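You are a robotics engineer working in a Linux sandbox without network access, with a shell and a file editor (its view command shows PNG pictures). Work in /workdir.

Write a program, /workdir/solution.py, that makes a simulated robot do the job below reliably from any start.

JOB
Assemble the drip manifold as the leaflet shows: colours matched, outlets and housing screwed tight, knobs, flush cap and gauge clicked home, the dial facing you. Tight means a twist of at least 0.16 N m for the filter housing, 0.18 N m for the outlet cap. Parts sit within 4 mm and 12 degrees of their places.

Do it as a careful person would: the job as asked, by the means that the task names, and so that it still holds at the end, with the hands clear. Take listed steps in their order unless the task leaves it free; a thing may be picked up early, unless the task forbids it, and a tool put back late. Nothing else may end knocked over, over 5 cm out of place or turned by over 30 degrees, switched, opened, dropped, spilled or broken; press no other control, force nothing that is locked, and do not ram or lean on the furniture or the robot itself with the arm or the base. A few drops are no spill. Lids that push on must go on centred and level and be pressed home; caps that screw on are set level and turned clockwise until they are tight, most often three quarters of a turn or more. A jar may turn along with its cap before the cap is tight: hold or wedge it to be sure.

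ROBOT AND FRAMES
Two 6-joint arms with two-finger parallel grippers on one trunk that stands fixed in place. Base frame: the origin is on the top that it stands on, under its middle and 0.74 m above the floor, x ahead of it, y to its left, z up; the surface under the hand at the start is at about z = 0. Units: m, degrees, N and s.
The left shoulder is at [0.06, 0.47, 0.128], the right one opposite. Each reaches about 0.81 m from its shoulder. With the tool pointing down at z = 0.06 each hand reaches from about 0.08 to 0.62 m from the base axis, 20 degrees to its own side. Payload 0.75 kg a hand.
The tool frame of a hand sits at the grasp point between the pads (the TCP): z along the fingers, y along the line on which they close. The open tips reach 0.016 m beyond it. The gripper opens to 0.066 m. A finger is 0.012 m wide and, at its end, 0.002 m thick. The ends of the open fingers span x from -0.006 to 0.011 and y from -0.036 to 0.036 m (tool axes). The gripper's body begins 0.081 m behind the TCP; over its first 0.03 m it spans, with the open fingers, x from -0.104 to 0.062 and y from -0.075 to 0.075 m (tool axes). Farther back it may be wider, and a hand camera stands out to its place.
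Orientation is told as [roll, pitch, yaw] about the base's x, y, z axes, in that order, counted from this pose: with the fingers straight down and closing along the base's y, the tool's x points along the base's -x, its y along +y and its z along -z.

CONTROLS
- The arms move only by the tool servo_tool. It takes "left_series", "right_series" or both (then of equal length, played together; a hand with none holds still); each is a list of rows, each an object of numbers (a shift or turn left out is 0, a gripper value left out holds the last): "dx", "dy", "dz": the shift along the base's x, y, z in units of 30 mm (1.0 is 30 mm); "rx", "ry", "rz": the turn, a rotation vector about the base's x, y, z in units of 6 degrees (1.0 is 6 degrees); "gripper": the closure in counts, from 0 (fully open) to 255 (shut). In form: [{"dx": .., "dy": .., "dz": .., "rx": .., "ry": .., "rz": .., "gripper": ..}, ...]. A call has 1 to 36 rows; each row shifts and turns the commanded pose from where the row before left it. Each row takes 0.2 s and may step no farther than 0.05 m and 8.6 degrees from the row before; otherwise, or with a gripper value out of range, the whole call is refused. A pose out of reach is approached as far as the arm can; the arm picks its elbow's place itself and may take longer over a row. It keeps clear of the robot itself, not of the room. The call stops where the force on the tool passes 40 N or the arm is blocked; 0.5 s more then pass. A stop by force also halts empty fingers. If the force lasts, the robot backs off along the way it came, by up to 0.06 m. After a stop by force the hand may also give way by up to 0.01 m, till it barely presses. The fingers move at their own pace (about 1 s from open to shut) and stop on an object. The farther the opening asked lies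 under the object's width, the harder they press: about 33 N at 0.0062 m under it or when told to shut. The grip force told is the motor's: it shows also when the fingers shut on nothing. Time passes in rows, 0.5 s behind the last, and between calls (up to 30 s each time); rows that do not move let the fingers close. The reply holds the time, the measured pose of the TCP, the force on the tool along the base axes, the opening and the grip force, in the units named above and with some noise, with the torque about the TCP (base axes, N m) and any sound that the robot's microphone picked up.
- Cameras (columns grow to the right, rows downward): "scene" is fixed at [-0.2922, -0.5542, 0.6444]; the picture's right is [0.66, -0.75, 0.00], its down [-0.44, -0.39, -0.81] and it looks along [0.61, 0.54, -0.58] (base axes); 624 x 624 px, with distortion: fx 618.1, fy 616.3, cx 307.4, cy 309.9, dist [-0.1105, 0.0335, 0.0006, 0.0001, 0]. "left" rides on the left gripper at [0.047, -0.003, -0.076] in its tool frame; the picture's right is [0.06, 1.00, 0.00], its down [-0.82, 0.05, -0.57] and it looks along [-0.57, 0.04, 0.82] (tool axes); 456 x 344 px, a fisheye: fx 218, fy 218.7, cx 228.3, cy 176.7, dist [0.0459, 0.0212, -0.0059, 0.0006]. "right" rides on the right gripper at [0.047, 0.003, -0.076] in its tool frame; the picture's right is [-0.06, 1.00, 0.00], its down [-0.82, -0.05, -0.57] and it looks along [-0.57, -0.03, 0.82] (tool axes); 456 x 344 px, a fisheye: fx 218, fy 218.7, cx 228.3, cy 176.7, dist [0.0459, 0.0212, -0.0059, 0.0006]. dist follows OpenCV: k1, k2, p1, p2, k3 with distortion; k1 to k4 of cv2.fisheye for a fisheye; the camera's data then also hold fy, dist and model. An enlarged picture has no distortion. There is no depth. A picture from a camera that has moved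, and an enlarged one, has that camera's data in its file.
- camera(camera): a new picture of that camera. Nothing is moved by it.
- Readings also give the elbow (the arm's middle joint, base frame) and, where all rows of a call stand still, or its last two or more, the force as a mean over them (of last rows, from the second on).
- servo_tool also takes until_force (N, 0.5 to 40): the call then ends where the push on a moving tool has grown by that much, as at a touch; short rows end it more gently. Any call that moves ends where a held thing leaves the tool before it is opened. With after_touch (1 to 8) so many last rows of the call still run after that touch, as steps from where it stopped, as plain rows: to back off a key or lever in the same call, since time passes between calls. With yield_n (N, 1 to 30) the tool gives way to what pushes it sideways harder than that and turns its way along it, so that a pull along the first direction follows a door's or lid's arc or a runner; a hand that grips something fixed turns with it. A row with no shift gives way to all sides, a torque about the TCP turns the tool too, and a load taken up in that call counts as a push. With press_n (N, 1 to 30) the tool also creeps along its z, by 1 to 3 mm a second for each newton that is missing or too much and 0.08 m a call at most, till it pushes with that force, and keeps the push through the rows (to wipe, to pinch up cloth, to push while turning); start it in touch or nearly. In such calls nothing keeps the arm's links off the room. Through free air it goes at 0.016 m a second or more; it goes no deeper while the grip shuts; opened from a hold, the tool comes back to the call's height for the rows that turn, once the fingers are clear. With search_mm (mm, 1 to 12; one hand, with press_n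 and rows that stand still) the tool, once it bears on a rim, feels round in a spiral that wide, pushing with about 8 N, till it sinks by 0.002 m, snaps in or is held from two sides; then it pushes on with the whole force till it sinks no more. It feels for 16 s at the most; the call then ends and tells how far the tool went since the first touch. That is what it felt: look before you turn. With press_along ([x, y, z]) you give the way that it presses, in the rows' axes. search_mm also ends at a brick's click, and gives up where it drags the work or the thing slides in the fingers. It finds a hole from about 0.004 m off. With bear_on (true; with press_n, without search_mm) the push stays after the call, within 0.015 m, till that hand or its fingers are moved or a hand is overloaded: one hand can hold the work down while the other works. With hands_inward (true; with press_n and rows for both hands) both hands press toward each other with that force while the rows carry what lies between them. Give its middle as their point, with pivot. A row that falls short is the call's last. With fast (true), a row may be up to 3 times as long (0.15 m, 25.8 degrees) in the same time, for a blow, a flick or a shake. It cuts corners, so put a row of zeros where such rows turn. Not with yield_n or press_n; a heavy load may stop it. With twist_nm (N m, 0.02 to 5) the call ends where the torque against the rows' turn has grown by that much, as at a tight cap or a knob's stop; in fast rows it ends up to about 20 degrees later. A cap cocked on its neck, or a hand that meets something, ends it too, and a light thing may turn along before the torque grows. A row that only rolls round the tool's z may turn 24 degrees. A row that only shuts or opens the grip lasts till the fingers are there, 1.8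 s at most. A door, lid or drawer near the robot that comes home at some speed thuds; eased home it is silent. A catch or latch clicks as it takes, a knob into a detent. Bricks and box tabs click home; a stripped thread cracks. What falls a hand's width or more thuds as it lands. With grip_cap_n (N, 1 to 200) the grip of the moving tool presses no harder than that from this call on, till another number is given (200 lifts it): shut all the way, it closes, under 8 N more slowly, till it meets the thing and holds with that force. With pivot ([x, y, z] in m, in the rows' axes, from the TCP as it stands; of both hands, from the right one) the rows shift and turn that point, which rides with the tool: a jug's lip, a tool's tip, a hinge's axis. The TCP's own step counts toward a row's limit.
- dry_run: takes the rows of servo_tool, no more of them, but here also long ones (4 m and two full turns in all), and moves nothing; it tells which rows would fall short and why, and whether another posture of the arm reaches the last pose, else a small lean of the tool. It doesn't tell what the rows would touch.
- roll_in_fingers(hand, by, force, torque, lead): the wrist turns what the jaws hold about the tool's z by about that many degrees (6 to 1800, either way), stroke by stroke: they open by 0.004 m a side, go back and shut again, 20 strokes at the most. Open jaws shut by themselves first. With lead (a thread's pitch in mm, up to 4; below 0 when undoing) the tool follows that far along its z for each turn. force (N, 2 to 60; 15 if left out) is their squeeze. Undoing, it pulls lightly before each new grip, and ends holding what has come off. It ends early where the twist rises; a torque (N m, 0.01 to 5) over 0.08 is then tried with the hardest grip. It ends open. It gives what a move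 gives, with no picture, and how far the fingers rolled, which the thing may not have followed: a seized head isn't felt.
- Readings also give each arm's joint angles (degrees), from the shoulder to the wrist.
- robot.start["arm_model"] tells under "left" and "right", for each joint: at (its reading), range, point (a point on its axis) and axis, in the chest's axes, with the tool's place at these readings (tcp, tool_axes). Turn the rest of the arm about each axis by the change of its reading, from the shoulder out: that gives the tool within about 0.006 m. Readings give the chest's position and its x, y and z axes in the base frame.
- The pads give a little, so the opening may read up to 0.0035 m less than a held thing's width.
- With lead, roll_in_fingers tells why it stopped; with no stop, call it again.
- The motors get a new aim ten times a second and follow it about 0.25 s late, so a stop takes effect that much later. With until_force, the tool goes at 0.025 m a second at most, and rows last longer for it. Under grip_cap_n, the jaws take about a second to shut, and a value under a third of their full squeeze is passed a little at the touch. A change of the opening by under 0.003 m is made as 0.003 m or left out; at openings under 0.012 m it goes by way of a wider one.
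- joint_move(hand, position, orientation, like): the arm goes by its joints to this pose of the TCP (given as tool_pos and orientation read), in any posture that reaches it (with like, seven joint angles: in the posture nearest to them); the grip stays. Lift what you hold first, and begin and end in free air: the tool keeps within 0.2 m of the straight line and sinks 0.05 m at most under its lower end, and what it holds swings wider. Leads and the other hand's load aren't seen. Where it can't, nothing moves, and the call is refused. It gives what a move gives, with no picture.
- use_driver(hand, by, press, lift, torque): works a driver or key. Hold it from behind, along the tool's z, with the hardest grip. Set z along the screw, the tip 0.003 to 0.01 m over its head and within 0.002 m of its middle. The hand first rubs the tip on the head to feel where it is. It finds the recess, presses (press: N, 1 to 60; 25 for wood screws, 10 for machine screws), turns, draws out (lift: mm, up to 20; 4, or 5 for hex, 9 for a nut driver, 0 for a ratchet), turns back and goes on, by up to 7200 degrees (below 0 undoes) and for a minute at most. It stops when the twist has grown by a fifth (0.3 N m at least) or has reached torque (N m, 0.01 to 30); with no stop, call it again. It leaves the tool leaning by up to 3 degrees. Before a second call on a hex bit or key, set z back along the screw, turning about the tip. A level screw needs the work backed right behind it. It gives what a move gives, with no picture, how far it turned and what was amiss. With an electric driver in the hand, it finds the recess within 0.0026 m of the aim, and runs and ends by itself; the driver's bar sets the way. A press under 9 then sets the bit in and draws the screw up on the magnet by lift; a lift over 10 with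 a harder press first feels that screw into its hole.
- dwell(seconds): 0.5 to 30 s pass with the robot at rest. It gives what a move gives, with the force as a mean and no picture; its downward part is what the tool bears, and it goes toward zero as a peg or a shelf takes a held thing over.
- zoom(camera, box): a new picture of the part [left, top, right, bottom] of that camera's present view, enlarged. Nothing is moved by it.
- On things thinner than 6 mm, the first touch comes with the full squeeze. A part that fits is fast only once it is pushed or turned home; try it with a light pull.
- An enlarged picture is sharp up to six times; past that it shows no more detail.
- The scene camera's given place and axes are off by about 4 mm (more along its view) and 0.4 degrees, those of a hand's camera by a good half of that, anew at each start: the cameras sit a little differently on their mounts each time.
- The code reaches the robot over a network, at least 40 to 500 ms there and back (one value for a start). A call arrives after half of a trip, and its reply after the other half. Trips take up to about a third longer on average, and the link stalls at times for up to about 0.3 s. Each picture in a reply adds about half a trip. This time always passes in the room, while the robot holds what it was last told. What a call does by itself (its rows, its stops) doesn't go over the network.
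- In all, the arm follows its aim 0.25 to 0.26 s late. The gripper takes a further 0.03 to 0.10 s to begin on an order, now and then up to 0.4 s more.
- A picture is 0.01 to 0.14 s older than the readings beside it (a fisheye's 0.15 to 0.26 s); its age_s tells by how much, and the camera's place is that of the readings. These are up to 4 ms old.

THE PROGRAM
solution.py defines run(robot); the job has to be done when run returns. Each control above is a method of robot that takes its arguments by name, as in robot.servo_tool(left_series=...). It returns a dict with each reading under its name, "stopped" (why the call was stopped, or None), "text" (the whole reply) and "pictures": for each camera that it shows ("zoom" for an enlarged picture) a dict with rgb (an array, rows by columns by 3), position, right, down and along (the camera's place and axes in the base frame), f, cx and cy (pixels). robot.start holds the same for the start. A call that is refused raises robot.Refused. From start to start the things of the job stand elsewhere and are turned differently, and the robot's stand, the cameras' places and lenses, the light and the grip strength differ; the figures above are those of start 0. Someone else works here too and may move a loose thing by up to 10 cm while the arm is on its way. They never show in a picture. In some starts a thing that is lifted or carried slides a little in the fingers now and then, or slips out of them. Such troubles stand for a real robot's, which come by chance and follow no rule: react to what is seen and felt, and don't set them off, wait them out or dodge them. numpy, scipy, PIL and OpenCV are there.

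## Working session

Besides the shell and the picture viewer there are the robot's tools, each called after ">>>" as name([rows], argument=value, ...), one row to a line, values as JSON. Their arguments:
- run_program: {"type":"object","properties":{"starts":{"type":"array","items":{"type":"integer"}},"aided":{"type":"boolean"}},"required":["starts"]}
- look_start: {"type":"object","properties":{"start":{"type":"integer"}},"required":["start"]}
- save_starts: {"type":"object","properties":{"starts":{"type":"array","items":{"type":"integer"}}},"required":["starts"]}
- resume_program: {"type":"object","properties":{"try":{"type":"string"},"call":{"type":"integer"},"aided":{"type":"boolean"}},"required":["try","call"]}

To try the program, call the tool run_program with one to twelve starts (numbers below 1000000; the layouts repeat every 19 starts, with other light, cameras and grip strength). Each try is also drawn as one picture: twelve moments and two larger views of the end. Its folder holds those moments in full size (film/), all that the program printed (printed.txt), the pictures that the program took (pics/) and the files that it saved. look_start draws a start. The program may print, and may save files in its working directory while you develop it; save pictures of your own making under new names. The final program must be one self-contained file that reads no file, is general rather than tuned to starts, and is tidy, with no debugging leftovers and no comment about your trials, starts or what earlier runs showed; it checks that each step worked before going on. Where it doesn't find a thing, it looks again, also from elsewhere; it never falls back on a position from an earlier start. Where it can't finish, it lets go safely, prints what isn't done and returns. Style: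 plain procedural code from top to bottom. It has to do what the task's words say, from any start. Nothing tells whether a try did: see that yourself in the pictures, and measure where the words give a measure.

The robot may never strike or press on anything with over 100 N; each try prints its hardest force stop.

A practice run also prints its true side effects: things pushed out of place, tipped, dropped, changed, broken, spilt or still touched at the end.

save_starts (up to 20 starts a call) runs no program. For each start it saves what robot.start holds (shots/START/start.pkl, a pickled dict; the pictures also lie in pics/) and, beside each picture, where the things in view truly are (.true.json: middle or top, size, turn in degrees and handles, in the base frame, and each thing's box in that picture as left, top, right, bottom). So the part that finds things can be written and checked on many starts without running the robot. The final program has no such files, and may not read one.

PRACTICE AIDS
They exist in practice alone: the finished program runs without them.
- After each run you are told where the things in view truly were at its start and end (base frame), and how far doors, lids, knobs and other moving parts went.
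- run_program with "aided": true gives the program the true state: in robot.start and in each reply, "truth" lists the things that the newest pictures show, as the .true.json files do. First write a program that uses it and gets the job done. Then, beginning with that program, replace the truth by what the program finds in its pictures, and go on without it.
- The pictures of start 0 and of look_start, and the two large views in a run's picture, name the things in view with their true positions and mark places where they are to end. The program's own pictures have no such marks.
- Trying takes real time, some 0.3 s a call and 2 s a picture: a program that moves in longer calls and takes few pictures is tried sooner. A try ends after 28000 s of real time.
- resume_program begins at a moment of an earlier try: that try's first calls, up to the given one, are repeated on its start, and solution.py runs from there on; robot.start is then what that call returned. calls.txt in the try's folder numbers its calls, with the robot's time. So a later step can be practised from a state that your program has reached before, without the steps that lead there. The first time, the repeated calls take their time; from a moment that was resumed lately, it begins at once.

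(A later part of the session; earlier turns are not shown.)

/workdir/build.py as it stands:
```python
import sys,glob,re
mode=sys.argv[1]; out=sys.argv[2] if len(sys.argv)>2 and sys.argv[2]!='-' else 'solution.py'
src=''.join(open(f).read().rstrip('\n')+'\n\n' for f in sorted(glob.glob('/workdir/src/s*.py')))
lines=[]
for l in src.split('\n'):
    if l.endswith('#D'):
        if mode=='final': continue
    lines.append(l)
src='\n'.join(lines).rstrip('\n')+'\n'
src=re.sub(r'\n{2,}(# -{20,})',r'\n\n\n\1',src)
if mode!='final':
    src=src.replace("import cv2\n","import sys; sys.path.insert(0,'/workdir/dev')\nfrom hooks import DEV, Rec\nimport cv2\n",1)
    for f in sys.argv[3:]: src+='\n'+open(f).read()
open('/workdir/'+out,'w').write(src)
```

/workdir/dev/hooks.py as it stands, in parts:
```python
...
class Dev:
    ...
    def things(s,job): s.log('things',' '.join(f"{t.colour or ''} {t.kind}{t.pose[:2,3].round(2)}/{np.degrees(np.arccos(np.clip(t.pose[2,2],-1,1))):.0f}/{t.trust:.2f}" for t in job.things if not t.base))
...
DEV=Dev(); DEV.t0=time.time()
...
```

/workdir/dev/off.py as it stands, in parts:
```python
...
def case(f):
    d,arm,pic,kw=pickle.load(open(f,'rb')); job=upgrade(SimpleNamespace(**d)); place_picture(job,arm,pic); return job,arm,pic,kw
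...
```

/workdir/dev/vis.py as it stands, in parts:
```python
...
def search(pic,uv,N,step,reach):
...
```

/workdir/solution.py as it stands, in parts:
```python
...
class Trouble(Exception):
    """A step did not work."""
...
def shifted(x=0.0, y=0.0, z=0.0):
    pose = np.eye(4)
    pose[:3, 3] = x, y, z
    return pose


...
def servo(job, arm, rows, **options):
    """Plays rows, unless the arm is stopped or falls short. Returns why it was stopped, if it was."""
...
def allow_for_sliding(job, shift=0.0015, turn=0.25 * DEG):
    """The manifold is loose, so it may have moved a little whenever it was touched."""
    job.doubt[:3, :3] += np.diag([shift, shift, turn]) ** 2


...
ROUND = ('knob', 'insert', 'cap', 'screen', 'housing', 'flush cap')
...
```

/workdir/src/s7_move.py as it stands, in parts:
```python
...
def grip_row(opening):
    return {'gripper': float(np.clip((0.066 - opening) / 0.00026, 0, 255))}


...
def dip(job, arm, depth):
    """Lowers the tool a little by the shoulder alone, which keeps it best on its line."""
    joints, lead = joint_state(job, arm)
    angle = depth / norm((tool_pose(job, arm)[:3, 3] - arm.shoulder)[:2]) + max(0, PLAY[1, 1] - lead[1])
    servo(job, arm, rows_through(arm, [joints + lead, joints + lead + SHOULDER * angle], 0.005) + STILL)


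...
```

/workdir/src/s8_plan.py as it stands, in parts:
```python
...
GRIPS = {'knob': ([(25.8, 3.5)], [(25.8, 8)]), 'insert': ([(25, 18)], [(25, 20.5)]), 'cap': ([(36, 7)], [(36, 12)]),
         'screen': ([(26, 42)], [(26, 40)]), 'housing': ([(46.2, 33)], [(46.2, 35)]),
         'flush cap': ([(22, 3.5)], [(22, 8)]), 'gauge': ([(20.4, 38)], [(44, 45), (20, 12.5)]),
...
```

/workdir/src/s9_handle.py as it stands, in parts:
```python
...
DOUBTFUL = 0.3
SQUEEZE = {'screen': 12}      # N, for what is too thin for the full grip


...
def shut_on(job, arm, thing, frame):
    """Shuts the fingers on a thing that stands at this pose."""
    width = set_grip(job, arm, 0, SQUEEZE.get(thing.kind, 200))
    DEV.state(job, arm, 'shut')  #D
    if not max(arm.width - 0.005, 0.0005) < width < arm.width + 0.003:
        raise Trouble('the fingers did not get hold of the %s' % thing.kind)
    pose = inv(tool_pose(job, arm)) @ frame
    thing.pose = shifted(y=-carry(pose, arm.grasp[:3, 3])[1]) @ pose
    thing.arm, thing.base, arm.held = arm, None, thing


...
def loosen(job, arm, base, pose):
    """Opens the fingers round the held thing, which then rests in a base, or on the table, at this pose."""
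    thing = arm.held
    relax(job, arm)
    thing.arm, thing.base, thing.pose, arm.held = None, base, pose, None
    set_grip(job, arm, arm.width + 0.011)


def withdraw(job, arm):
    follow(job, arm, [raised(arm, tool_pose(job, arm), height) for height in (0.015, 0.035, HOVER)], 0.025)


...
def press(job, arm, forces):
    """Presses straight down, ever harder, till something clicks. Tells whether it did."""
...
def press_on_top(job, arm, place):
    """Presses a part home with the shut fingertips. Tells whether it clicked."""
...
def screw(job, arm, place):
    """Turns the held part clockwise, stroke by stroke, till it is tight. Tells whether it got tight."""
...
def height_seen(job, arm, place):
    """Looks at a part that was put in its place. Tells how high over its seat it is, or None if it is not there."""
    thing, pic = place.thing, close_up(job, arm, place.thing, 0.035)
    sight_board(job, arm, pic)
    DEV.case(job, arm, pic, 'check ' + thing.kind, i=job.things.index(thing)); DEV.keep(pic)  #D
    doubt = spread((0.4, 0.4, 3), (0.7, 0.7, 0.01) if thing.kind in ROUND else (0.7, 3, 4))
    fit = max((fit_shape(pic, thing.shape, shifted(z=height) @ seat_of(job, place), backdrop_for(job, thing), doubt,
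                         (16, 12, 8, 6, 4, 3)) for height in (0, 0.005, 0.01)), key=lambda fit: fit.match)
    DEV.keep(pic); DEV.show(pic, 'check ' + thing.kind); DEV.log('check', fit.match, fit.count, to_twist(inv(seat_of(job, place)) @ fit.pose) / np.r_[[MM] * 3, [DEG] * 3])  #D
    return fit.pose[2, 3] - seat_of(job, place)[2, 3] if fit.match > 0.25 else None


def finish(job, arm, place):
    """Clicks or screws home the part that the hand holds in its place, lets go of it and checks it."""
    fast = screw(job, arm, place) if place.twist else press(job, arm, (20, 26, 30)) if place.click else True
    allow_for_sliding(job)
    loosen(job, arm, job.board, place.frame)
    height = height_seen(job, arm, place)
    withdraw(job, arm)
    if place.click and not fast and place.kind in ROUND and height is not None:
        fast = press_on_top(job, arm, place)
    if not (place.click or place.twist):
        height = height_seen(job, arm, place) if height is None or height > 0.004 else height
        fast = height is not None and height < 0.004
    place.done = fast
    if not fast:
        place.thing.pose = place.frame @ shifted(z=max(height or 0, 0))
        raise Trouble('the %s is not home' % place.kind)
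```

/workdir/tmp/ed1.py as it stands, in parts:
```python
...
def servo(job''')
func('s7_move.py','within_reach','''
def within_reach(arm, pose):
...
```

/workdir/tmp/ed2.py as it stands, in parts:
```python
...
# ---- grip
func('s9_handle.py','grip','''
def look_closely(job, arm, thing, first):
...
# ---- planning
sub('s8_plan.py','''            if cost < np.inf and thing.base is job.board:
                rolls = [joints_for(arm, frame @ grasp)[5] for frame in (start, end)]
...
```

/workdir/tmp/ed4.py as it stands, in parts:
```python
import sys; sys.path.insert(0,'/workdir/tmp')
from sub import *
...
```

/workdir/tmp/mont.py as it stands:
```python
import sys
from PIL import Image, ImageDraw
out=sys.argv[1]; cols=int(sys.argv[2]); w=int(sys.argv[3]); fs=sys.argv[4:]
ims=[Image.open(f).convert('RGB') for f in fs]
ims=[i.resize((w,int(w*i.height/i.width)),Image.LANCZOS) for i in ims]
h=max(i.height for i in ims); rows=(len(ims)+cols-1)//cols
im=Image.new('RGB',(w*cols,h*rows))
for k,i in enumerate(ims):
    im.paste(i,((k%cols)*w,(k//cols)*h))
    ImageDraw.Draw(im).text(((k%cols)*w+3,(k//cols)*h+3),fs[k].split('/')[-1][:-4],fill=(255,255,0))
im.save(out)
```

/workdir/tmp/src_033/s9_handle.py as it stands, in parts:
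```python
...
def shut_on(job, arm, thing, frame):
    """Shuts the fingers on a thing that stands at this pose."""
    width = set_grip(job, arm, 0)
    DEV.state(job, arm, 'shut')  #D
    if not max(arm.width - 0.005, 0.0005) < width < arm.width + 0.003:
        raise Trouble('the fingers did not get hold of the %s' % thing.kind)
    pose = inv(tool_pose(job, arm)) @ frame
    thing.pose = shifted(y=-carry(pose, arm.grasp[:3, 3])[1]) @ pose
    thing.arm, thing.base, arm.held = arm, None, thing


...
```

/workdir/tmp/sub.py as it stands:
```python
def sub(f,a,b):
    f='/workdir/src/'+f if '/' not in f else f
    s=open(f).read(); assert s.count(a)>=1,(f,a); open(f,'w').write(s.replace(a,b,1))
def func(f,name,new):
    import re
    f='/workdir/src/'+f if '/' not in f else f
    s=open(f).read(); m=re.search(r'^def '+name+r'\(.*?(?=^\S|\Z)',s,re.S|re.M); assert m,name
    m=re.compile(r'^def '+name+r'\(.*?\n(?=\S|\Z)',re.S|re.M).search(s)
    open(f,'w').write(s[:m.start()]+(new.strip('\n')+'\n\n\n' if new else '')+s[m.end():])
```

```bash
cd /workdir/dev && cat > t38.py <<'E'
import glob,re,collections,sys,numpy as np
R=collections.defaultdict(list)
for d in sorted(glob.glob('/workdir/runs/%s_*'%sys.argv[1])):
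    kind=None;k=0
    for l in open(d+'/dev.txt'):
        if ' TAKE ' in l: kind=re.search(r'TAKE \S+ (.*) (left|right)',l).group(1); k=0
        m=re.match(r'#(\d+) check (\S+) (\d+) \[(.*)\]',l)
        if m: v=list(map(float,m.group(4).split())); R[kind,k].append((float(m.group(2)),v[2],d[-2:]+'#'+m.group(1),v[5])); k+=1
for k in sorted(R):
    a=np.array([x[:2] for x in R[k]]); print(k,len(a),'match',np.percentile(a[:,0],[0,10,50]).round(2),'z',np.percentile(a[:,1],[0,10,50,90,100]).round(1),[x[:3] for x in R[k] if x[0]<.3 or abs(x[1])>2][:6])
E
python t38.py 03[23]
```

```text
('cap', 0) 45 match [0.39 0.49 0.58] z [-0.4 -0.2  0.3  1.   2.2] [(0.41, 2.15, '31#429')]
('flush cap', 0) 7 match [0.64 0.71 0.76] z [-2.3 -2.3 -0.7 -0.3 -0.2] [(0.94, -2.27, 't0#661'), (0.93, -2.28, 't2#712'), (0.92, -2.04, 't4#664')]
('gauge', 0) 14 match [0.  0.  0.1] z [ 0.   0.   2.5  8.9 10.4] [(0.15, 8.7, 't0#715'), (0.0, 0.0, 't0#728'), (0.12, 8.92, 't4#698'), (0.0, 0.0, 't4#713'), (0.0, 0.0, '22#767'), (0.14, 4.98, '29#831')]
('housing', 0) 7 match [0.66 0.7  0.75] z [-0.4 -0.2 -0.   0.3  0.5] []
('insert', 0) 48 match [0.57 0.65 0.73] z [-1.8 -1.1 -0.6  0.1  0.5] []
('knob', 0) 62 match [0.18 0.33 0.54] z [-1.1 -0.2  0.1  5.5 11.2] [(0.36, 7.91, '25#79'), (0.18, 3.45, '25#96'), (0.23, 6.16, '25#111'), (0.31, 10.88, '25#126'), (0.28, 11.09, '25#143'), (0.35, 5.26, '25#160')]
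('marker', 0) 19 match [0.41 0.65 0.84] z [-5.6 -1.4 -0.4  5.5 11.5] [(0.85, -5.56, 't4#865'), (0.7, 5.39, '22#835'), (0.65, 4.52, '29#909'), (0.84, 2.14, '29#935'), (0.64, 11.47, '31#870'), (0.41, 4.02, '31#885')]
('marker', 1) 5 match [0.32 0.37 0.8 ] z [-2.1 -1.4  4.9  7.3  8.8] [(0.85, 8.85, '22#837'), (0.8, -2.08, '29#911'), (0.32, 4.9, '31#872'), (0.45, 5.04, '31#887')]
('screen', 0) 10 match [0.19 0.2  0.78] z [-0.4 -0.3  1.5  6.3  6.3] [(0.77, 2.02, 't0#559'), (0.79, 2.15, 't1#554'), (0.2, 6.27, '27#566'), (0.19, 6.3, '28#726')]
('screen', 1) 2 match [0.16 0.16 0.17] z [-5.8 -4.4  1.3  6.9  8.4] [(0.16, -5.82, '27#568'), (0.18, 8.36, '28#728')]
```

```bash
cd /workdir && cat > tmp/ed5.py <<'E'
import sys; sys.path.insert(0,'/workdir/tmp')
from sub import *
sub('s9_handle.py',"width = set_grip(job, arm, 0, SQUEEZE.get(thing.kind, 200))\n","width = set_grip(job, arm, 0)\n")
sub('s9_handle.py',"SQUEEZE = {'screen': 12}      # N, for what is too thin for the full grip\n","")
func('s7_move.py','set_grip','''
def set_grip(job, arm, opening):
    servo(job, arm, [grip_row(opening)])
    return job.reply[arm.hand + '_opening']
''')
sub('s8_plan.py',"'screen': ([(26, 42)], [(26, 40)])","'screen': ([(26, 33)], [(26, 33)])")
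sub('s9_handle.py',"Tells how high over its seat it is, or None if it is not there.","Tells how high over its seat it is, if it is there at all.")
sub('s9_handle.py',"if fit.match > 0.25 else None","if fit.match > 0.25 else np.inf")
func('s9_handle.py','finish','''
def finish(job, arm, place):
    """Clicks or screws home the part that the hand holds in its place, lets go of it and checks it."""
    rests = not (place.twist or place.click)
    fast = rests or (screw(job, arm, place) if place.twist else press(job, arm, (20, 26, 30)))
    allow_for_sliding(job)
    loosen(job, arm, job.board, place.frame)
    height = height_seen(job, arm, place)
    if rests and height > 0.002:      # a light part may cling to a finger
        dip(job, arm, 0.003)
        set_grip(job, arm, arm.width + 0.03)
        height = height_seen(job, arm, place)
    withdraw(job, arm)
    if rests:
        fast = height < 0.004 and height_seen(job, arm, place) < 0.012
    elif place.click and not fast and place.kind in ROUND and height < np.inf:
        fast = press_on_top(job, arm, place)
    place.done = fast
    if not fast:
        place.thing.pose = place.frame @ shifted(z=np.clip(height, 0, place.mouth) if height < np.inf else 0)
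        raise Trouble('the %s is not home' % place.kind)
''')
E
python tmp/ed5.py; python build.py dev solution.py exp/common.py; cd dev; cat > t39.py <<'E'
from off import *
import solution
for f in sorted(glob.glob('/workdir/runs/03[23]_*/cases/*check_marker.pkl')):
    job,arm,pic,kw=case(f); t=job.things[kw['i']]; place=[p for p in job.places if p.thing is t][0]
    solution.close_up=lambda *a:pic; solution.sight_board=lambda *a:0; L=[]; DEV.log=lambda *a:L.append(a)
    height_seen(job,arm,place); print(f[14:25],f.split('/')[-1][:4],round(L[-1][1],2),L[-1][2],L[-1][3].round(1))
E
python t39.py
```

```text
032_start4/ 0865 0.8 130 [ 0.  -0.  -4.6 -0.2 -2.1  0. ]
032_start4/ 0890 0.81 95 [-0.1 -0.1 -1.8  0.2 -1.8 -0.3]
033_start22 0791 0.97 112 [-0.   0.  -1.  -0.1 -0.3  0.4]
033_start22 0814 0.9 103 [-0.2 -0.1 -1.4  0.2  0.2 -0.6]
033_start22 0835 0.72 46 [ 0.  -0.  -2.3  0.1  2.1  0.1]
033_start22 0837 0.88 70 [ 0.  -0.2  8.3  0.9  2.   0.7]
033_start22 0850 0.85 58 [-0.1 -0.1  3.7  0.4 -2.2 -0.4]
033_start22 0873 0.89 103 [-0.  -0.1 -1.3  0.6  0.  -0.2]
033_start29 0866 0.95 112 [ 0.1  0.  -0.6 -0.1 -0.5  0.7]
033_start29 0887 0.89 95 [ 0.1 -0.1 -1.   0.2 -1.8  0.3]
033_start29 0909 0.74 82 [ 0.1 -0.   1.1  0.1  2.6  0.9]
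033_start29 0911 0.79 82 [ 0.  -0.1  4.4  0.4 -1.2  0.1]
033_start29 0935 0.85 91 [-0.  -0.1 -0.2  0.6  3.   0.8]
033_start31 0817 0.88 105 [-0.1  0.  -1.4 -0.   0.1 -0.1]
033_start31 0870 0.6 60 [ 0.  -0.  11.   0.3  1.9 -0. ]
033_start31 0872 0.34 26 [ -0.   -0.    4.8  -0.    0.3 -12.2]
033_start31 0885 0.41 41 [-0.1 -0.   4.2  0.2 -1.4 -0.6]
033_start31 0887 0.48 52 [-0.1  0.   5.  -0.  -1.5 -0.7]
033_start31 0900 0.66 53 [-0.1  0.  -0.4 -0.1  0.6 -2.6]
033_start32 0843 0.93 123 [ 0.  -0.  -0.9 -0.  -1.9  0.1]
033_start32 0869 0.98 103 [-0.  -0.1 -1.1  0.2 -0.3  0.6]
033_start32 0895 0.84 92 [-0.  -0.1  5.7  0.3 -0.1  0.5]
033_start32 0897 0.87 72 [ 0.  -0.  -0.3  0.2 -0.3  0.6]
033_start32 0923 0.76 78 [-0.  -0.2 -0.4  0.9  0.1 -0. ]
```

```bash
cd /workdir && python tmp/mont.py tmp/m.png 4 390 runs/033_start22/ov/0835_check* runs/033_start22/ov/0837_check* runs/033_start32/ov/0895_check* runs/033_start32/ov/0897_check*; grep -h -B40 " check " runs/033_start{22,29,32}/dev.txt | awk '/TAKE/{k=$4} /sunk/{ if(k=="marker") print $0}' | cut -c1-60 | tr '\n' ';'
```

```text
#788 sunk [-1.55  0.09  9.5 ] t 1860.00 F [0.8 0.8 4.5] T [0;#811 sunk [-1.32 -3.49  5.05] t 1911.10 F [-3.1 -4.   1.8] T;#832 sunk [-2.5  -1.78  3.05] t 1954.10 F [ 0.3 -0.9  3.6] T;#847 sunk [-0.59  0.18  8.69] t 1976.20 F [ 0.7 -0.6  6.6] T;#870 sunk [-2.72 -2.49  3.64] t 2023.70 F [-11.3 -10.8  -2.9;#863 sunk [-2.35 -1.45  6.31] t 1848.20 F [3.9 2.9 6. ] T [-;#884 sunk [-2.51  0.12  6.25] t 1886.80 F [-6.6 -5.4  1.6] T;#906 sunk [-3.23 -1.12  3.91] t 1921.80 F [-14.1 -12.2  -2.8;#932 sunk [-3.1  -0.07  5.31] t 1965.30 F [-9.9 -8.2 -1.6] T;#840 sunk [-2.66 -0.41  3.97] t 1649.70 F [-2.9 -2.2  2.9] T;#866 sunk [-2.86 -3.28  4.5 ] t 1694.40 F [-13.5 -10.   -2.9;#892 sunk [-2.86 -0.53  2.84] t 1744.20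 F [-12.7  -9.6  -1.9;#920 sunk [-3.21 -2.04 -1.04] t 1800.20 F [-5.2 -4.2  1.8] T;
```

View /workdir/tmp/m.png

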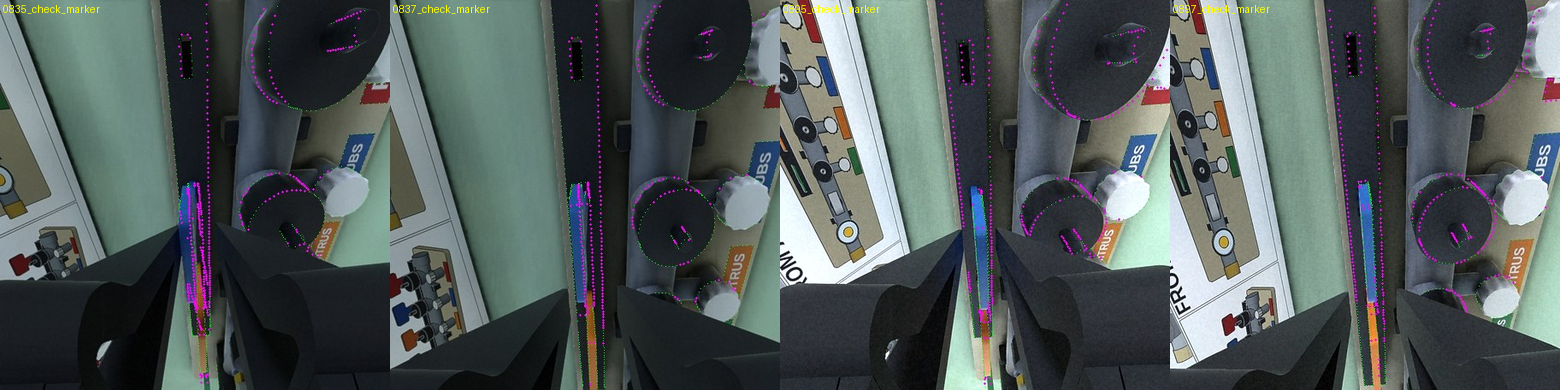

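```bash
cd /workdir && python - <<'E'
import sys; sys.path.insert(0,'/workdir/tmp')
from sub import *
sub('s9_handle.py',"    if rests and height > 0.002:      # a light part may cling to a finger","    if rests and place.kind in ROUND and height > 0.002:      # a light part may cling to a finger")
sub('s9_handle.py',"fast = height < 0.004 and height_seen","fast = height < (0.004 if place.kind in ROUND else 0.009) and height_seen")
E
python build.py dev solution.py exp/common.py; python -m pyflakes solution.py 2>/dev/null | head; rm -rf runs/02[0-6]_*/pics runs/03[345]_*/pics; df -h /workdir | tail -1
```

```text
/dev/vda        252G  5.5G   76G   7% /
```

>>> run_program(starts=[33,34,35,36,37,38,39,40,42,43,44,50])

```text
start 33: the program ran to its end; ended at 1963 s after 869 calls; force stops 0; side effects: none; picture: runs/036_start33/film.png
truly, at the start (base frame, m): drip manifold middle [0.439, -0.015, 0.039], turned -91.0 degrees; filter screen middle [0.535, 0.332, 0.029], turned 91.0 degrees; flow insert middle [0.188, 0.174, 0.013], turned 56.0 degrees; line marker middle [0.378, -0.356, 0.056], turned -86.0 degrees; flow insert middle [0.133, 0.343, 0.013], turned -104.0 degrees; line marker middle [0.469, -0.35, 0.056], turned -86.0 degrees; flow insert middle [0.318, -0.022, 0.013], turned 162.0 degrees; line marker middle [0.332, -0.359, 0.056], turned -86.0 degrees; flow insert middle [0.228, 0.292, 0.013], turned -8.0 degrees; line marker middle [0.424, -0.353, 0.056], turned -86.0 degrees; filter housing middle [0.106, 0.082, 0.025], turned -58.0 degrees; flush cap middle [0.066, 0.193, 0.008], turned -62.0 degrees; pressure gauge middle [0.308, 0.242, 0.01], turned 51.0 degrees; outlet cap middle [0.204, 0.07, 0.021], turned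 -16.0 degrees; valve knob middle [0.33, -0.071, 0.008], turned 76.0 degrees; outlet cap middle [0.457, 0.366, 0.021], turned -50.0 degrees
truly, at the end (base frame, m): drip manifold middle [0.437, -0.012, 0.039], turned -91.0 degrees; filter screen middle [0.451, 0.134, 0.087], turned 104.0 degrees; line marker middle [0.49, 0.009, 0.068], turned -91.0 degrees; line marker middle [0.491, -0.055, 0.068], turned -91.0 degrees; line marker middle [0.488, -0.119, 0.068], turned -91.0 degrees; line marker middle [0.486, -0.183, 0.068], turned -91.0 degrees; filter housing middle [0.451, 0.134, 0.097], turned 57.0 degrees; flush cap middle [0.451, 0.134, 0.129], turned 25.0 degrees; pressure gauge middle [0.45, 0.07, 0.092], turned -92.0 degrees; outlet cap middle [0.443, -0.182, 0.089], turned 132.0 degrees; valve knob middle [0.399, -0.181, 0.054], turned 104.0 degrees; outlet cap middle [0.448, 0.01, 0.089], turned -71.0 degrees; valve knob middle [0.403, 0.011, 0.054], turned 88.0 degrees; outlet cap middle [0.447, -0.054, 0.089], turned 93.0 degrees; valve knob middle [0.4, -0.117, 0.054], turned -74.0 degrees; outlet cap middle [0.445, -0.118, 0.089], turned 114.0 degrees
The manifold is assembled.

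start 34: the program ran to its end; ended at 1957 s after 942 calls; force stops 0; side effects: none; picture: runs/036_start34/film.png
truly, at the start (base frame, m): drip manifold middle [0.434, 0.036, 0.039], turned -90.0 degrees; filter screen middle [0.28, 0.126, 0.029], turned -175.0 degrees; flow insert middle [0.214, 0.098, 0.013], turned 170.0 degrees; line marker middle [0.401, -0.333, 0.056], turned -87.0 degrees; flow insert middle [0.242, 0.327, 0.013], turned 161.0 degrees; line marker middle [0.493, -0.328, 0.056], turned -87.0 degrees; flow insert middle [0.359, -0.246, 0.013], turned -166.0 degrees; line marker middle [0.356, -0.335, 0.056], turned -87.0 degrees; flow insert middle [0.317, 0.178, 0.013], turned 125.0 degrees; line marker middle [0.447, -0.33, 0.056], turned -87.0 degrees; filter housing middle [0.506, 0.318, 0.025], turned 41.0 degrees; flush cap middle [0.188, 0.274, 0.008], turned 12.0 degrees; pressure gauge middle [0.413, 0.428, 0.01], turned -68.0 degrees; outlet cap middle [0.302, 0.332, 0.021], turned -80.0 degrees; valve knob middle [0.193, 0.196, 0.008], turned -32.0 degrees; outlet cap middle [0.249, -0.07, 0.021], turned -172.0 degrees
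truly, at the end (base frame, m): drip manifold middle [0.445, 0.038, 0.039], turned -91.0 degrees; filter screen middle [0.459, 0.184, 0.087], turned -115.0 degrees; line marker middle [0.498, 0.059, 0.068], turned -91.0 degrees; line marker middle [0.5, -0.006, 0.068], turned -91.0 degrees; line marker middle [0.497, -0.069, 0.068], turned -92.0 degrees; line marker middle [0.496, -0.133, 0.068], turned -91.0 degrees; filter housing middle [0.459, 0.184, 0.097], turned 58.0 degrees; flush cap middle [0.459, 0.184, 0.129], turned 71.0 degrees; pressure gauge middle [0.458, 0.12, 0.092], turned -92.0 degrees; outlet cap middle [0.457, 0.06, 0.089], turned -66.0 degrees; valve knob middle [0.412, 0.06, 0.054], turned -17.0 degrees; outlet cap middle [0.456, -0.004, 0.089], turned 116.0 degrees; valve knob middle [0.408, -0.131, 0.054], turned -17.0 degrees; outlet cap middle [0.454, -0.068, 0.089], turned 168.0 degrees; valve knob middle [0.411, -0.003, 0.054], turned 157.0 degrees; outlet cap middle [0.453, -0.132, 0.089], turned -18.0 degrees
what was taken for the insert does not look like it; trying again
the marker is not home; trying again
The manifold is assembled.

start 35: the program ran to its end; ended at 1407 s after 591 calls; force stops 0; side effects: none; picture: runs/036_start35/film.png
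truly, at the start (base frame, m): drip manifold middle [0.434, -0.014, 0.039], turned -90.0 degrees; filter screen middle [0.2, 0.152, 0.029], turned -56.0 degrees; flow insert middle [0.377, 0.377, 0.013], turned -104.0 degrees; line marker middle [0.321, -0.38, 0.056], turned -78.0 degrees; flow insert middle [0.243, 0.044, 0.013], turned 91.0 degrees; line marker middle [0.411, -0.36, 0.056], turned -78.0 degrees; flow insert middle [0.267, -0.116, 0.013], turned 160.0 degrees; line marker middle [0.276, -0.39, 0.056], turned -78.0 degrees; flow insert middle [0.145, 0.035, 0.013], turned 130.0 degrees; line marker middle [0.366, -0.37, 0.056], turned -78.0 degrees; filter housing middle [0.189, 0.373, 0.025], turned 57.0 degrees; flush cap middle [0.388, 0.3, 0.008], turned 109.0 degrees; pressure gauge middle [0.317, 0.408, 0.01], turned 10.0 degrees; outlet cap middle [0.219, -0.033, 0.021], turned 18.0 degrees; valve knob middle [0.37, -0.297, 0.008], turned 134.0 degrees; outlet cap middle [0.138, 0.183, 0.021], turned -154.0 degrees
truly, at the end (base frame, m): drip manifold middle [0.431, -0.013, 0.039], turned -91.0 degrees; filter screen middle [0.444, 0.133, 0.087], turned 3.0 degrees; line marker middle [0.321, -0.38, 0.056], turned -78.0 degrees; line marker middle [0.411, -0.36, 0.056], turned -78.0 degrees; line marker middle [0.276, -0.39, 0.056], turned -78.0 degrees; line marker middle [0.366, -0.37, 0.056], turned -78.0 degrees; filter housing middle [0.189, 0.373, 0.025], turned 57.0 degrees; flush cap middle [0.388, 0.3, 0.008], turned 109.0 degrees; pressure gauge middle [0.317, 0.408, 0.01], turned 10.0 degrees; outlet cap middle [0.442, -0.055, 0.089], turned -79.0 degrees; valve knob middle [0.396, -0.118, 0.054], turned 43.0 degrees;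 outlet cap middle [0.443, 0.009, 0.089], turned -98.0 degrees; valve knob middle [0.398, 0.01, 0.054], turned 138.0 degrees; outlet cap middle [0.441, -0.119, 0.089], turned 119.0 degrees; valve knob middle [0.395, -0.182, 0.054], turned 169.0 degrees; outlet cap middle [0.44, -0.183, 0.089], turned -165.0 degrees
what was taken for the cap does not look like it; trying again
there is no way to take the housing; trying again
there is no way to take the housing; trying again
there is no way to take the housing; trying again
there is no way to take the housing; trying again
there is no way to take the housing; trying again
there is no way to take the housing; trying again
there is no way to take the housing; trying again
there is no way to take the housing; trying again
there is no way to take the housing; trying again
there is no way to take the housing; trying again
there is no way to take the housing; trying again
there is no way to take the housing; trying again
there is no way to take the housing; trying again
there is no way to take the housing; trying again
there is no way to take the housing; trying again
there is no way to take the housing; trying again
Giving up: the housing could not be fitted.
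Not done: housing, flush cap, gauge, green marker, orange marker, blue marker, red marker.

start 36: the program ran to its end; ended at 2051 s after 947 calls; force stops 1, the hardest at 40 N; side effects: none; picture: runs/036_start36/film.png
truly, at the start (base frame, m): drip manifold middle [0.434, -0.002, 0.039], turned -90.0 degrees; filter screen middle [0.283, 0.048, 0.029], turned 173.0 degrees; flow insert middle [0.169, -0.101, 0.013], turned -105.0 degrees; line marker middle [0.369, -0.385, 0.056], turned -58.0 degrees; flow insert middle [0.294, 0.115, 0.013], turned -131.0 degrees; line marker middle [0.447, -0.337, 0.056], turned -58.0 degrees; flow insert middle [0.276, -0.133, 0.013], turned -94.0 degrees; line marker middle [0.33, -0.409, 0.056], turned -58.0 degrees; flow insert middle [0.23, 0.122, 0.013], turned -18.0 degrees; line marker middle [0.408, -0.361, 0.056], turned -58.0 degrees; filter housing middle [0.585, 0.28, 0.025], turned 94.0 degrees; flush cap middle [0.133, 0.153, 0.008], turned 37.0 degrees; pressure gauge middle [0.332, 0.353, 0.01], turned 39.0 degrees; outlet cap middle [0.336, 0.272, 0.021], turned 110.0 degrees; valve knob middle [0.15, -0.244, 0.008], turned 8.0 degrees; outlet cap middle [0.206, 0.066, 0.021], turned -161.0 degrees
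truly, at the end (base frame, m): drip manifold middle [0.434, 0.0, 0.039], turned -91.0 degrees; filter screen middle [0.448, 0.146, 0.087], turned -131.0 degrees; line marker middle [0.488, 0.021, 0.068], turned -91.0 degrees; line marker middle [0.488, -0.043, 0.068], turned -91.0 degrees; line marker middle [0.488, -0.107, 0.068], turned -91.0 degrees; line marker middle [0.486, -0.171, 0.068], turned -91.0 degrees; filter housing middle [0.447, 0.146, 0.097], turned 75.0 degrees; flush cap middle [0.447, 0.146, 0.129], turned 109.0 degrees; pressure gauge middle [0.446, 0.082, 0.092], turned -92.0 degrees; outlet cap middle [0.445, 0.022, 0.089], turned 133.0 degrees; valve knob middle [0.399, -0.041, 0.054], turned -74.0 degrees; outlet cap middle [0.441, -0.17, 0.089], turned 148.0 degrees; valve knob middle [0.4, 0.023, 0.054], turned -76.0 degrees; outlet cap middle [0.443, -0.106, 0.089], turned -27.0 degrees; valve knob middle [0.396, -0.169, 0.054], turned -138.0 degrees; outlet cap middle [0.444, -0.042, 0.089], turned -96.0 degrees
what was taken for the insert does not look like it; trying again
there is no way to take the housing; trying again
the marker would not go in; trying again
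what was taken for the marker does not look like it; trying again
The manifold is assembled.

start 37: the program ran to its end; ended at 1745 s after 972 calls; force stops 0; side effects: none; picture: runs/036_start37/film.png
truly, at the start (base frame, m): drip manifold middle [0.431, 0.048, 0.039], turned -88.0 degrees; filter screen middle [0.164, 0.278, 0.029], turned 91.0 degrees; flow insert middle [0.217, -0.208, 0.013], turned 138.0 degrees; line marker middle [0.381, -0.311, 0.056], turned -93.0 degrees; flow insert middle [0.204, -0.064, 0.013], turned 171.0 degrees; line marker middle [0.473, -0.317, 0.056], turned -93.0 degrees; flow insert middle [0.164, 0.227, 0.013], turned -26.0 degrees; line marker middle [0.335, -0.309, 0.056], turned -93.0 degrees; flow insert middle [0.167, -0.167, 0.013], turned 70.0 degrees; line marker middle [0.427, -0.314, 0.056], turned -93.0 degrees; filter housing middle [0.39, 0.462, 0.025], turned -75.0 degrees; flush cap middle [0.304, 0.319, 0.008], turned -22.0 degrees; pressure gauge middle [0.144, -0.004, 0.01], turned -105.0 degrees; outlet cap middle [0.283, -0.014, 0.021], turned -117.0 degrees; valve knob middle [0.155, -0.079, 0.008], turned 172.0 degrees; outlet cap middle [0.224, 0.13, 0.021], turned 104.0 degrees
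truly, at the end (base frame, m): drip manifold middle [0.431, 0.05, 0.039], turned -88.0 degrees; filter screen middle [0.437, 0.197, 0.087], turned 153.0 degrees; line marker middle [0.381, -0.311, 0.056], turned -93.0 degrees; line marker middle [0.473, -0.317, 0.056], turned -93.0 degrees; line marker middle [0.335, -0.309, 0.056], turned -93.0 degrees; line marker middle [0.427, -0.314, 0.056], turned -93.0 degrees; filter housing middle [0.437, 0.197, 0.097], turned 58.0 degrees; flush cap middle [0.437, 0.197, 0.129], turned 22.0 degrees; pressure gauge middle [0.161, -0.045, 0.01], turned -30.0 degrees; outlet cap middle [0.446, -0.055, 0.089], turned 170.0 degrees; valve knob middle [0.399, 0.007, 0.054], turned 123.0 degrees; outlet cap middle [0.441, 0.073, 0.089], turned 152.0 degrees; valve knob middle [0.396, 0.071, 0.054], turned 41.0 degrees; outlet cap middle [0.444, 0.009, 0.089], turned -95.0 degrees; valve knob middle [0.404, -0.121, 0.054], turned 77.0 degrees; outlet cap middle [0.449, -0.119, 0.089], turned -106.0 degrees
what was taken for the knob does not look like it; trying again
Giving up: the gauge could not be fitted.
Not done: gauge, green marker, orange marker, blue marker, red marker.

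start 38: the program ran to its end; ended at 3155 s after 1400 calls; force stops 3, the hardest at 40 N; side effects: none; picture: runs/036_start38/film.png
truly, at the start (base frame, m): drip manifold middle [0.393, -0.001, 0.039], turned -90.0 degrees; filter screen middle [0.238, 0.164, 0.029], turned 63.0 degrees; flow insert middle [0.109, -0.04, 0.013], turned -79.0 degrees; line marker middle [0.321, -0.298, 0.056], turned -89.0 degrees; flow insert middle [0.256, 0.053, 0.013], turned 61.0 degrees; line marker middle [0.413, -0.297, 0.056], turned -89.0 degrees; flow insert middle [0.17, -0.149, 0.013], turned 24.0 degrees; line marker middle [0.275, -0.299, 0.056], turned -89.0 degrees; flow insert middle [0.155, 0.226, 0.013], turned -161.0 degrees; line marker middle [0.367, -0.298, 0.056], turned -89.0 degrees; filter housing middle [0.459, 0.347, 0.025], turned -21.0 degrees; flush cap middle [0.087, 0.297, 0.008], turned -177.0 degrees; pressure gauge middle [0.264, 0.279, 0.01], turned -160.0 degrees; outlet cap middle [0.267, 0.444, 0.021], turned -105.0 degrees; valve knob middle [0.214, 0.109, 0.008], turned -3.0 degrees; outlet cap middle [0.357, 0.376, 0.021], turned -61.0 degrees
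truly, at the end (base frame, m): drip manifold middle [0.399, 0.061, 0.039], turned -93.0 degrees; filter screen middle [0.419, 0.206, 0.087], turned 117.0 degrees; line marker middle [0.321, -0.298, 0.056], turned -89.0 degrees; line marker middle [0.413, -0.297, 0.056], turned -89.0 degrees; line marker middle [0.275, -0.299, 0.056], turned -89.0 degrees; line marker middle [0.367, -0.298, 0.056], turned -89.0 degrees; filter housing middle [0.419, 0.206, 0.103], turned 16.0 degrees; flush cap middle [0.087, 0.297, 0.008], turned -177.0 degrees; pressure gauge middle [0.264, 0.279, 0.01], turned -160.0 degrees; outlet cap middle [0.412, 0.082, 0.089], turned -110.0 degrees; valve knob middle [0.367, 0.085, 0.054], turned 71.0 degrees; outlet cap middle [0.4, -0.109, 0.089], turned 141.0 degrees; valve knob middle [0.359, -0.043, 0.054], turned 117.0 degrees; outlet cap middle [0.404, -0.045, 0.089], turned -131.0 degrees; valve knob middle [0.363, 0.021, 0.054], turned 101.0 degrees; outlet cap middle [0.408, 0.018, 0.089], turned -40.0 degrees
the manifold is not where it was; trying again
the left arm was stopped on its way: stopped in row 4 (left hand): the force on the tool passed its limit at 40 N (the readings are from after the stop); the commanded pose is now the measured one; trying again
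the left arm was stopped on its way: stopped in row 5 (left hand): the force on the tool passed its limit at 40 N (the readings are from after the stop); the commanded pose is now the measured one; trying again
the left arm was stopped on its way: stopped in row 3 (left hand): the force on the tool passed its limit at 40 N (the readings are from after the stop); the commanded pose is now the measured one; trying again
no housing is to be seen; trying again
no housing is to be seen; trying again
no housing is to be seen; trying again
no housing is to be seen; trying again
no housing is to be seen; trying again
no housing is to be seen; trying again
no housing is to be seen; trying again
no housing is to be seen; trying again
no housing is to be seen; trying again
no housing is to be seen; trying again
no housing is to be seen; trying again
Giving up: the housing could not be fitted.
Not done: housing, flush cap, gauge, green marker, orange marker, blue marker, red marker.

start 39: the program ran to its end; ended at 1555 s after 824 calls; force stops 0; side effects: none; picture: runs/036_start39/film.png
truly, at the start (base frame, m): drip manifold middle [0.409, -0.049, 0.039], turned -93.0 degrees; filter screen middle [0.19, 0.264, 0.029], turned 37.0 degrees; flow insert middle [0.41, 0.24, 0.013], turned -82.0 degrees; line marker middle [0.395, -0.376, 0.056], turned -104.0 degrees; flow insert middle [0.499, 0.397, 0.013], turned -147.0 degrees; line marker middle [0.485, -0.399, 0.056], turned -104.0 degrees; flow insert middle [0.171, 0.059, 0.013], turned 87.0 degrees; line marker middle [0.351, -0.365, 0.056], turned -104.0 degrees; flow insert middle [0.263, 0.103, 0.013], turned 46.0 degrees; line marker middle [0.44, -0.388, 0.056], turned -104.0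 degrees; filter housing middle [0.318, 0.359, 0.025], turned -170.0 degrees; flush cap middle [0.564, 0.234, 0.008], turned 78.0 degrees; pressure gauge middle [0.537, 0.303, 0.01], turned -56.0 degrees; outlet cap middle [0.153, 0.16, 0.021], turned -104.0 degrees; valve knob middle [0.259, -0.151, 0.008], turned -165.0 degrees; outlet cap middle [0.28, 0.045, 0.021], turned 65.0 degrees
truly, at the end (base frame, m): drip manifold middle [0.405, -0.052, 0.039], turned -94.0 degrees; filter screen middle [0.425, 0.093, 0.087], turned 93.0 degrees; line marker middle [0.46, -0.034, 0.068], turned -94.0 degrees; line marker middle [0.454, -0.097, 0.068], turned -94.0 degrees; line marker middle [0.451, -0.161, 0.068], turned -94.0 degrees; line marker middle [0.447, -0.225, 0.068], turned -94.0 degrees; filter housing middle [0.425, 0.093, 0.097], turned 37.0 degrees; flush cap middle [0.425, 0.093, 0.129], turned 102.0 degrees; pressure gauge middle [0.421, 0.029, 0.092], turned -94.0 degrees; outlet cap middle [0.405, -0.222, 0.089], turned 158.0 degrees; valve knob middle [0.368, -0.091, 0.054], turned 131.0 degrees; outlet cap middle [0.409, -0.158, 0.089], turned -12.0 degrees; valve knob middle [0.372, -0.027, 0.054], turned -97.0 degrees; outlet cap middle [0.413, -0.094, 0.089], turned -115.0 degrees; valve knob middle [0.36, -0.219, 0.054], turned 96.0 degrees; outlet cap middle [0.417, -0.03, 0.089], turned -71.0 degrees
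the gauge is not where it was; trying again
the gauge is not where it was; trying again
the gauge is not where it was; trying again
The manifold is assembled.

start 40: the program ran to its end; ended at 1551 s after 825 calls; force stops 0; side effects: none; picture: runs/036_start40/film.png
truly, at the start (base frame, m): drip manifold middle [0.434, -0.014, 0.039], turned -90.0 degrees; filter screen middle [0.309, -0.065, 0.029], turned -157.0 degrees; flow insert middle [0.287, -0.128, 0.013], turned -168.0 degrees; line marker middle [0.361, -0.35, 0.056], turned -96.0 degrees; flow insert middle [0.324, 0.037, 0.013], turned 118.0 degrees; line marker middle [0.453, -0.36, 0.056], turned -96.0 degrees; flow insert middle [0.128, -0.27, 0.013], turned 140.0 degrees; line marker middle [0.315, -0.345, 0.056], turned -96.0 degrees; flow insert middle [0.205, 0.251, 0.013], turned 134.0 degrees; line marker middle [0.407, -0.355, 0.056], turned -96.0 degrees; filter housing middle [0.509, 0.29, 0.025], turned 113.0 degrees; flush cap middle [0.105, 0.323, 0.008], turned -23.0 degrees; pressure gauge middle [0.217, 0.107, 0.01], turned 139.0 degrees; outlet cap middle [0.248, 0.358, 0.021], turned 163.0 degrees; valve knob middle [0.413, -0.479, 0.008], turned 91.0 degrees; outlet cap middle [0.124, 0.194, 0.021], turned -140.0 degrees
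truly, at the end (base frame, m): drip manifold middle [0.43, -0.011, 0.039], turned -91.0 degrees; filter screen middle [0.445, 0.135, 0.087], turned -100.0 degrees; line marker middle [0.483, 0.01, 0.068], turned -91.0 degrees; line marker middle [0.481, -0.054, 0.068], turned -91.0 degrees; line marker middle [0.482, -0.118, 0.068], turned -91.0 degrees; line marker middle [0.479, -0.182, 0.068], turned -91.0 degrees; filter housing middle [0.444, 0.135, 0.097], turned 73.0 degrees; flush cap middle [0.444, 0.135, 0.129], turned 82.0 degrees; pressure gauge middle [0.443, 0.071, 0.092], turned -91.0 degrees; outlet cap middle [0.441, 0.011, 0.089], turned 174.0 degrees; valve knob middle [0.394, -0.116, 0.054], turned 91.0 degrees; outlet cap middle [0.437, -0.181, 0.089], turned 78.0 degrees; valve knob middle [0.395, -0.052, 0.054], turned -105.0 degrees; outlet cap middle [0.44, -0.053, 0.089], turned 115.0 degrees; valve knob middle [0.392, -0.18, 0.054], turned 52.0 degrees; outlet cap middle [0.439, -0.117, 0.089], turned -175.0 degrees
there is no way to take the housing; trying again
there is no way to take the housing; trying again
The manifold is assembled.

start 42: the program ran to its end; ended at 1686 s after 915 calls; force stops 0; side effects: none; picture: runs/036_start42/film.png
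truly, at the start (base frame, m): drip manifold middle [0.434, -0.014, 0.039], turned -90.0 degrees; filter screen middle [0.472, 0.343, 0.029], turned 84.0 degrees; flow insert middle [0.362, 0.244, 0.013], turned 173.0 degrees; line marker middle [0.369, -0.366, 0.056], turned -103.0 degrees; flow insert middle [0.238, -0.027, 0.013], turned -17.0 degrees; line marker middle [0.458, -0.386, 0.056], turned -103.0 degrees; flow insert middle [0.321, -0.23, 0.013], turned 59.0 degrees; line marker middle [0.324, -0.356, 0.056], turned -103.0 degrees; flow insert middle [0.074, 0.057, 0.013], turned -135.0 degrees; line marker middle [0.413, -0.376, 0.056], turned -103.0 degrees; filter housing middle [0.359, 0.35, 0.025], turned -20.0 degrees; flush cap middle [0.499, 0.249, 0.008], turned -115.0 degrees; pressure gauge middle [0.192, 0.283, 0.01], turned 55.0 degrees; outlet cap middle [0.298, 0.07, 0.021], turned -132.0 degrees; valve knob middle [0.286, -0.002, 0.008], turned 25.0 degrees; outlet cap middle [0.234, 0.034, 0.021], turned -86.0 degrees
truly, at the end (base frame, m): drip manifold middle [0.441, -0.008, 0.039], turned -92.0 degrees; filter screen middle [0.457, 0.137, 0.087], turned 99.0 degrees; line marker middle [0.496, 0.011, 0.068], turned -92.0 degrees; line marker middle [0.492, -0.053, 0.068], turned -92.0 degrees; line marker middle [0.489, -0.116, 0.068], turned -92.0 degrees; line marker middle [0.487, -0.18, 0.068], turned -92.0 degrees; filter housing middle [0.457, 0.137, 0.097], turned 41.0 degrees; flush cap middle [0.457, 0.137, 0.129], turned -136.0 degrees; pressure gauge middle [0.455, 0.073, 0.092], turned -92.0 degrees; outlet cap middle [0.453, 0.013, 0.089], turned -89.0 degrees; valve knob middle [0.408, 0.015, 0.054], turned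 41.0 degrees; outlet cap middle [0.446, -0.179, 0.089], turned 153.0 degrees; valve knob middle [0.405, -0.049, 0.054], turned 133.0 degrees; outlet cap middle [0.448, -0.115, 0.089], turned -130.0 degrees; valve knob middle [0.403, -0.113, 0.054], turned -166.0 degrees; outlet cap middle [0.45, -0.051, 0.089], turned -99.0 degrees
what was taken for the knob does not look like it; trying again
the cap is not home; trying again
the hand cannot get at the gauge; trying again
the marker is not home; trying again
The manifold is assembled.

start 43: the program ran to its end; ended at 1821 s after 960 calls; force stops 0; side effects: none; picture: runs/036_start43/film.png
truly, at the start (base frame, m): drip manifold middle [0.42, 0.056, 0.039], turned -90.0 degrees; filter screen middle [0.28, 0.416, 0.029], turned -112.0 degrees; flow insert middle [0.163, 0.155, 0.013], turned 13.0 degrees; line marker middle [0.397, -0.309, 0.056], turned -111.0 degrees; flow insert middle [0.501, 0.329, 0.013], turned 45.0 degrees; line marker middle [0.483, -0.342, 0.056], turned -111.0 degrees; flow insert middle [0.229, -0.098, 0.013], turned -66.0 degrees; line marker middle [0.354, -0.293, 0.056], turned -111.0 degrees; flow insert middle [0.143, -0.111, 0.013], turned 54.0 degrees; line marker middle [0.44, -0.326, 0.056], turned -111.0 degrees; filter housing middle [0.158, 0.245, 0.025], turned 65.0 degrees; flush cap middle [0.296, 0.026, 0.008], turned 126.0 degrees; pressure gauge middle [0.231, 0.284, 0.01], turned -79.0 degrees; outlet cap middle [0.356, 0.345, 0.021], turned 131.0 degrees; valve knob middle [0.23, -0.014, 0.008], turned 74.0 degrees; outlet cap middle [0.066, 0.309, 0.021], turned -115.0 degrees
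truly, at the end (base frame, m): drip manifold middle [0.423, 0.057, 0.039], turned -90.0 degrees; filter screen middle [0.435, 0.203, 0.087], turned -97.0 degrees; line marker middle [0.475, 0.079, 0.068], turned -90.0 degrees; line marker middle [0.475, 0.015, 0.068], turned -90.0 degrees; line marker middle [0.477, -0.049, 0.068], turned -90.0 degrees; line marker middle [0.475, -0.114, 0.068], turned 90.0 degrees; filter housing middle [0.435, 0.203, 0.097], turned 39.0 degrees; flush cap middle [0.435, 0.203, 0.129], turned -173.0 degrees; pressure gauge middle [0.434, 0.139, 0.092], turned -90.0 degrees; outlet cap middle [0.434, 0.079, 0.089], turned 139.0 degrees; valve knob middle [0.389, -0.049, 0.054], turned -2.0 degrees; outlet cap middle [0.433, -0.113, 0.089], turned 152.0 degrees; valve knob middle [0.388, -0.113, 0.054], turned -15.0 degrees; outlet cap middle [0.434, 0.015, 0.089], turned 101.0 degrees; valve knob middle [0.389, 0.079, 0.054], turned -83.0 degrees; outlet cap middle [0.434, -0.049, 0.089], turned 51.0 degrees
what was taken for the knob does not look like it; trying again
the left hand cannot get there; trying again
the marker would not go in; trying again
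what was taken for the marker does not look like it; trying again
The manifold is assembled.

start 44: the program ran to its end; ended at 1857 s after 880 calls; force stops 0; side effects: none; picture: runs/036_start44/film.png
truly, at the start (base frame, m): drip manifold middle [0.384, 0.036, 0.039], turned -90.0 degrees; filter screen middle [0.39, 0.42, 0.029], turned -110.0 degrees; flow insert middle [0.202, -0.141, 0.013], turned 159.0 degrees; line marker middle [0.385, -0.297, 0.056], turned -89.0 degrees; flow insert middle [0.15, 0.213, 0.013], turned 105.0 degrees; line marker middle [0.477, -0.295, 0.056], turned -89.0 degrees; flow insert middle [0.196, 0.108, 0.013], turned 169.0 degrees; line marker middle [0.339, -0.298, 0.056], turned -89.0 degrees; flow insert middle [0.229, 0.318, 0.013], turned -103.0 degrees; line marker middle [0.431, -0.296, 0.056], turned -89.0 degrees; filter housing middle [0.219, 0.419, 0.025], turned -102.0 degrees; flush cap middle [0.274, 0.117, 0.008], turned -87.0 degrees; pressure gauge middle [0.122, 0.306, 0.01], turned 143.0 degrees; outlet cap middle [0.067, 0.219, 0.021], turned 160.0 degrees; valve knob middle [0.256, -0.147, 0.008], turned -158.0 degrees; outlet cap middle [0.264, 0.044, 0.021], turned -109.0 degrees
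truly, at the end (base frame, m): drip manifold middle [0.379, 0.035, 0.039], turned -91.0 degrees; filter screen middle [0.394, 0.181, 0.087], turned -100.0 degrees; line marker middle [0.432, 0.056, 0.068], turned -91.0 degrees; line marker middle [0.433, -0.009, 0.068], turned 89.0 degrees; line marker middle [0.433, -0.073, 0.068], turned -91.0 degrees; line marker middle [0.429, -0.136, 0.068], turned -91.0 degrees; filter housing middle [0.393, 0.18, 0.097], turned -33.0 degrees; flush cap middle [0.393, 0.18, 0.129], turned -58.0 degrees; pressure gauge middle [0.392, 0.116, 0.092], turned -91.0 degrees; outlet cap middle [0.391, 0.056, 0.089], turned -134.0 degrees; valve knob middle [0.341, -0.135, 0.054], turned 156.0 degrees; outlet cap middle [0.386, -0.136, 0.089], turned 159.0 degrees; valve knob middle [0.344, -0.007, 0.054], turned 104.0 degrees; outlet cap middle [0.388, -0.072, 0.089], turned 131.0 degrees; valve knob middle [0.346, 0.057, 0.054], turned -54.0 degrees; outlet cap middle [0.389, -0.008, 0.089], turned -125.0 degrees
the marker would not go in; trying again
the marker is not where it was; trying again
The manifold is assembled.

start 50: the program ran to its end; ended at 1659 s after 849 calls; force stops 0; side effects: none; picture: runs/036_start50/film.png
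truly, at the start (base frame, m): drip manifold middle [0.433, -0.082, 0.039], turned -88.0 degrees; filter screen middle [0.496, 0.231, 0.029], turned -94.0 degrees; flow insert middle [0.229, -0.081, 0.013], turned -128.0 degrees; line marker middle [0.308, -0.367, 0.056], turned -99.0 degrees; flow insert middle [0.082, 0.15, 0.013], turned -79.0 degrees; line marker middle [0.399, -0.382, 0.056], turned -99.0 degrees; flow insert middle [0.192, -0.333, 0.013], turned -92.0 degrees; line marker middle [0.262, -0.36, 0.056], turned -99.0 degrees; flow insert middle [0.319, -0.235, 0.013], turned -129.0 degrees; line marker middle [0.353, -0.374, 0.056], turned -99.0 degrees; filter housing middle [0.241, 0.047, 0.025], turned 84.0 degrees; flush cap middle [0.321, 0.096, 0.008], turned -62.0 degrees; pressure gauge middle [0.278, 0.342, 0.01], turned 67.0 degrees; outlet cap middle [0.297, -0.033, 0.021], turned -109.0 degrees; valve knob middle [0.141, -0.194, 0.008], turned -177.0 degrees; outlet cap middle [0.147, 0.173, 0.021], turned 96.0 degrees
truly, at the end (base frame, m): drip manifold middle [0.433, -0.081, 0.039], turned -89.0 degrees; filter screen middle [0.443, 0.065, 0.087], turned -94.0 degrees; line marker middle [0.485, -0.059, 0.068], turned -89.0 degrees; line marker middle [0.486, -0.122, 0.068], turned -89.0 degrees; line marker middle [0.487, -0.186, 0.068], turned -89.0 degrees; line marker middle [0.488, -0.25, 0.068], turned -89.0 degrees; filter housing middle [0.443, 0.065, 0.097], turned 25.0 degrees; flush cap middle [0.443, 0.065, 0.129], turned -3.0 degrees; pressure gauge middle [0.443, 0.001, 0.092], turned -89.0 degrees; outlet cap middle [0.446, -0.187, 0.089], turned 147.0 degrees; valve knob middle [0.399, -0.059, 0.054], turned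 107.0 degrees; outlet cap middle [0.446, -0.251, 0.089], turned -2.0 degrees; valve knob middle [0.4, -0.123, 0.054], turned -163.0 degrees; outlet cap middle [0.445, -0.123, 0.089], turned 4.0 degrees; valve knob middle [0.401, -0.251, 0.054], turned -138.0 degrees; outlet cap middle [0.444, -0.059, 0.089], turned 142.0 degrees
the housing is not where it was; trying again
The manifold is assembled.
```

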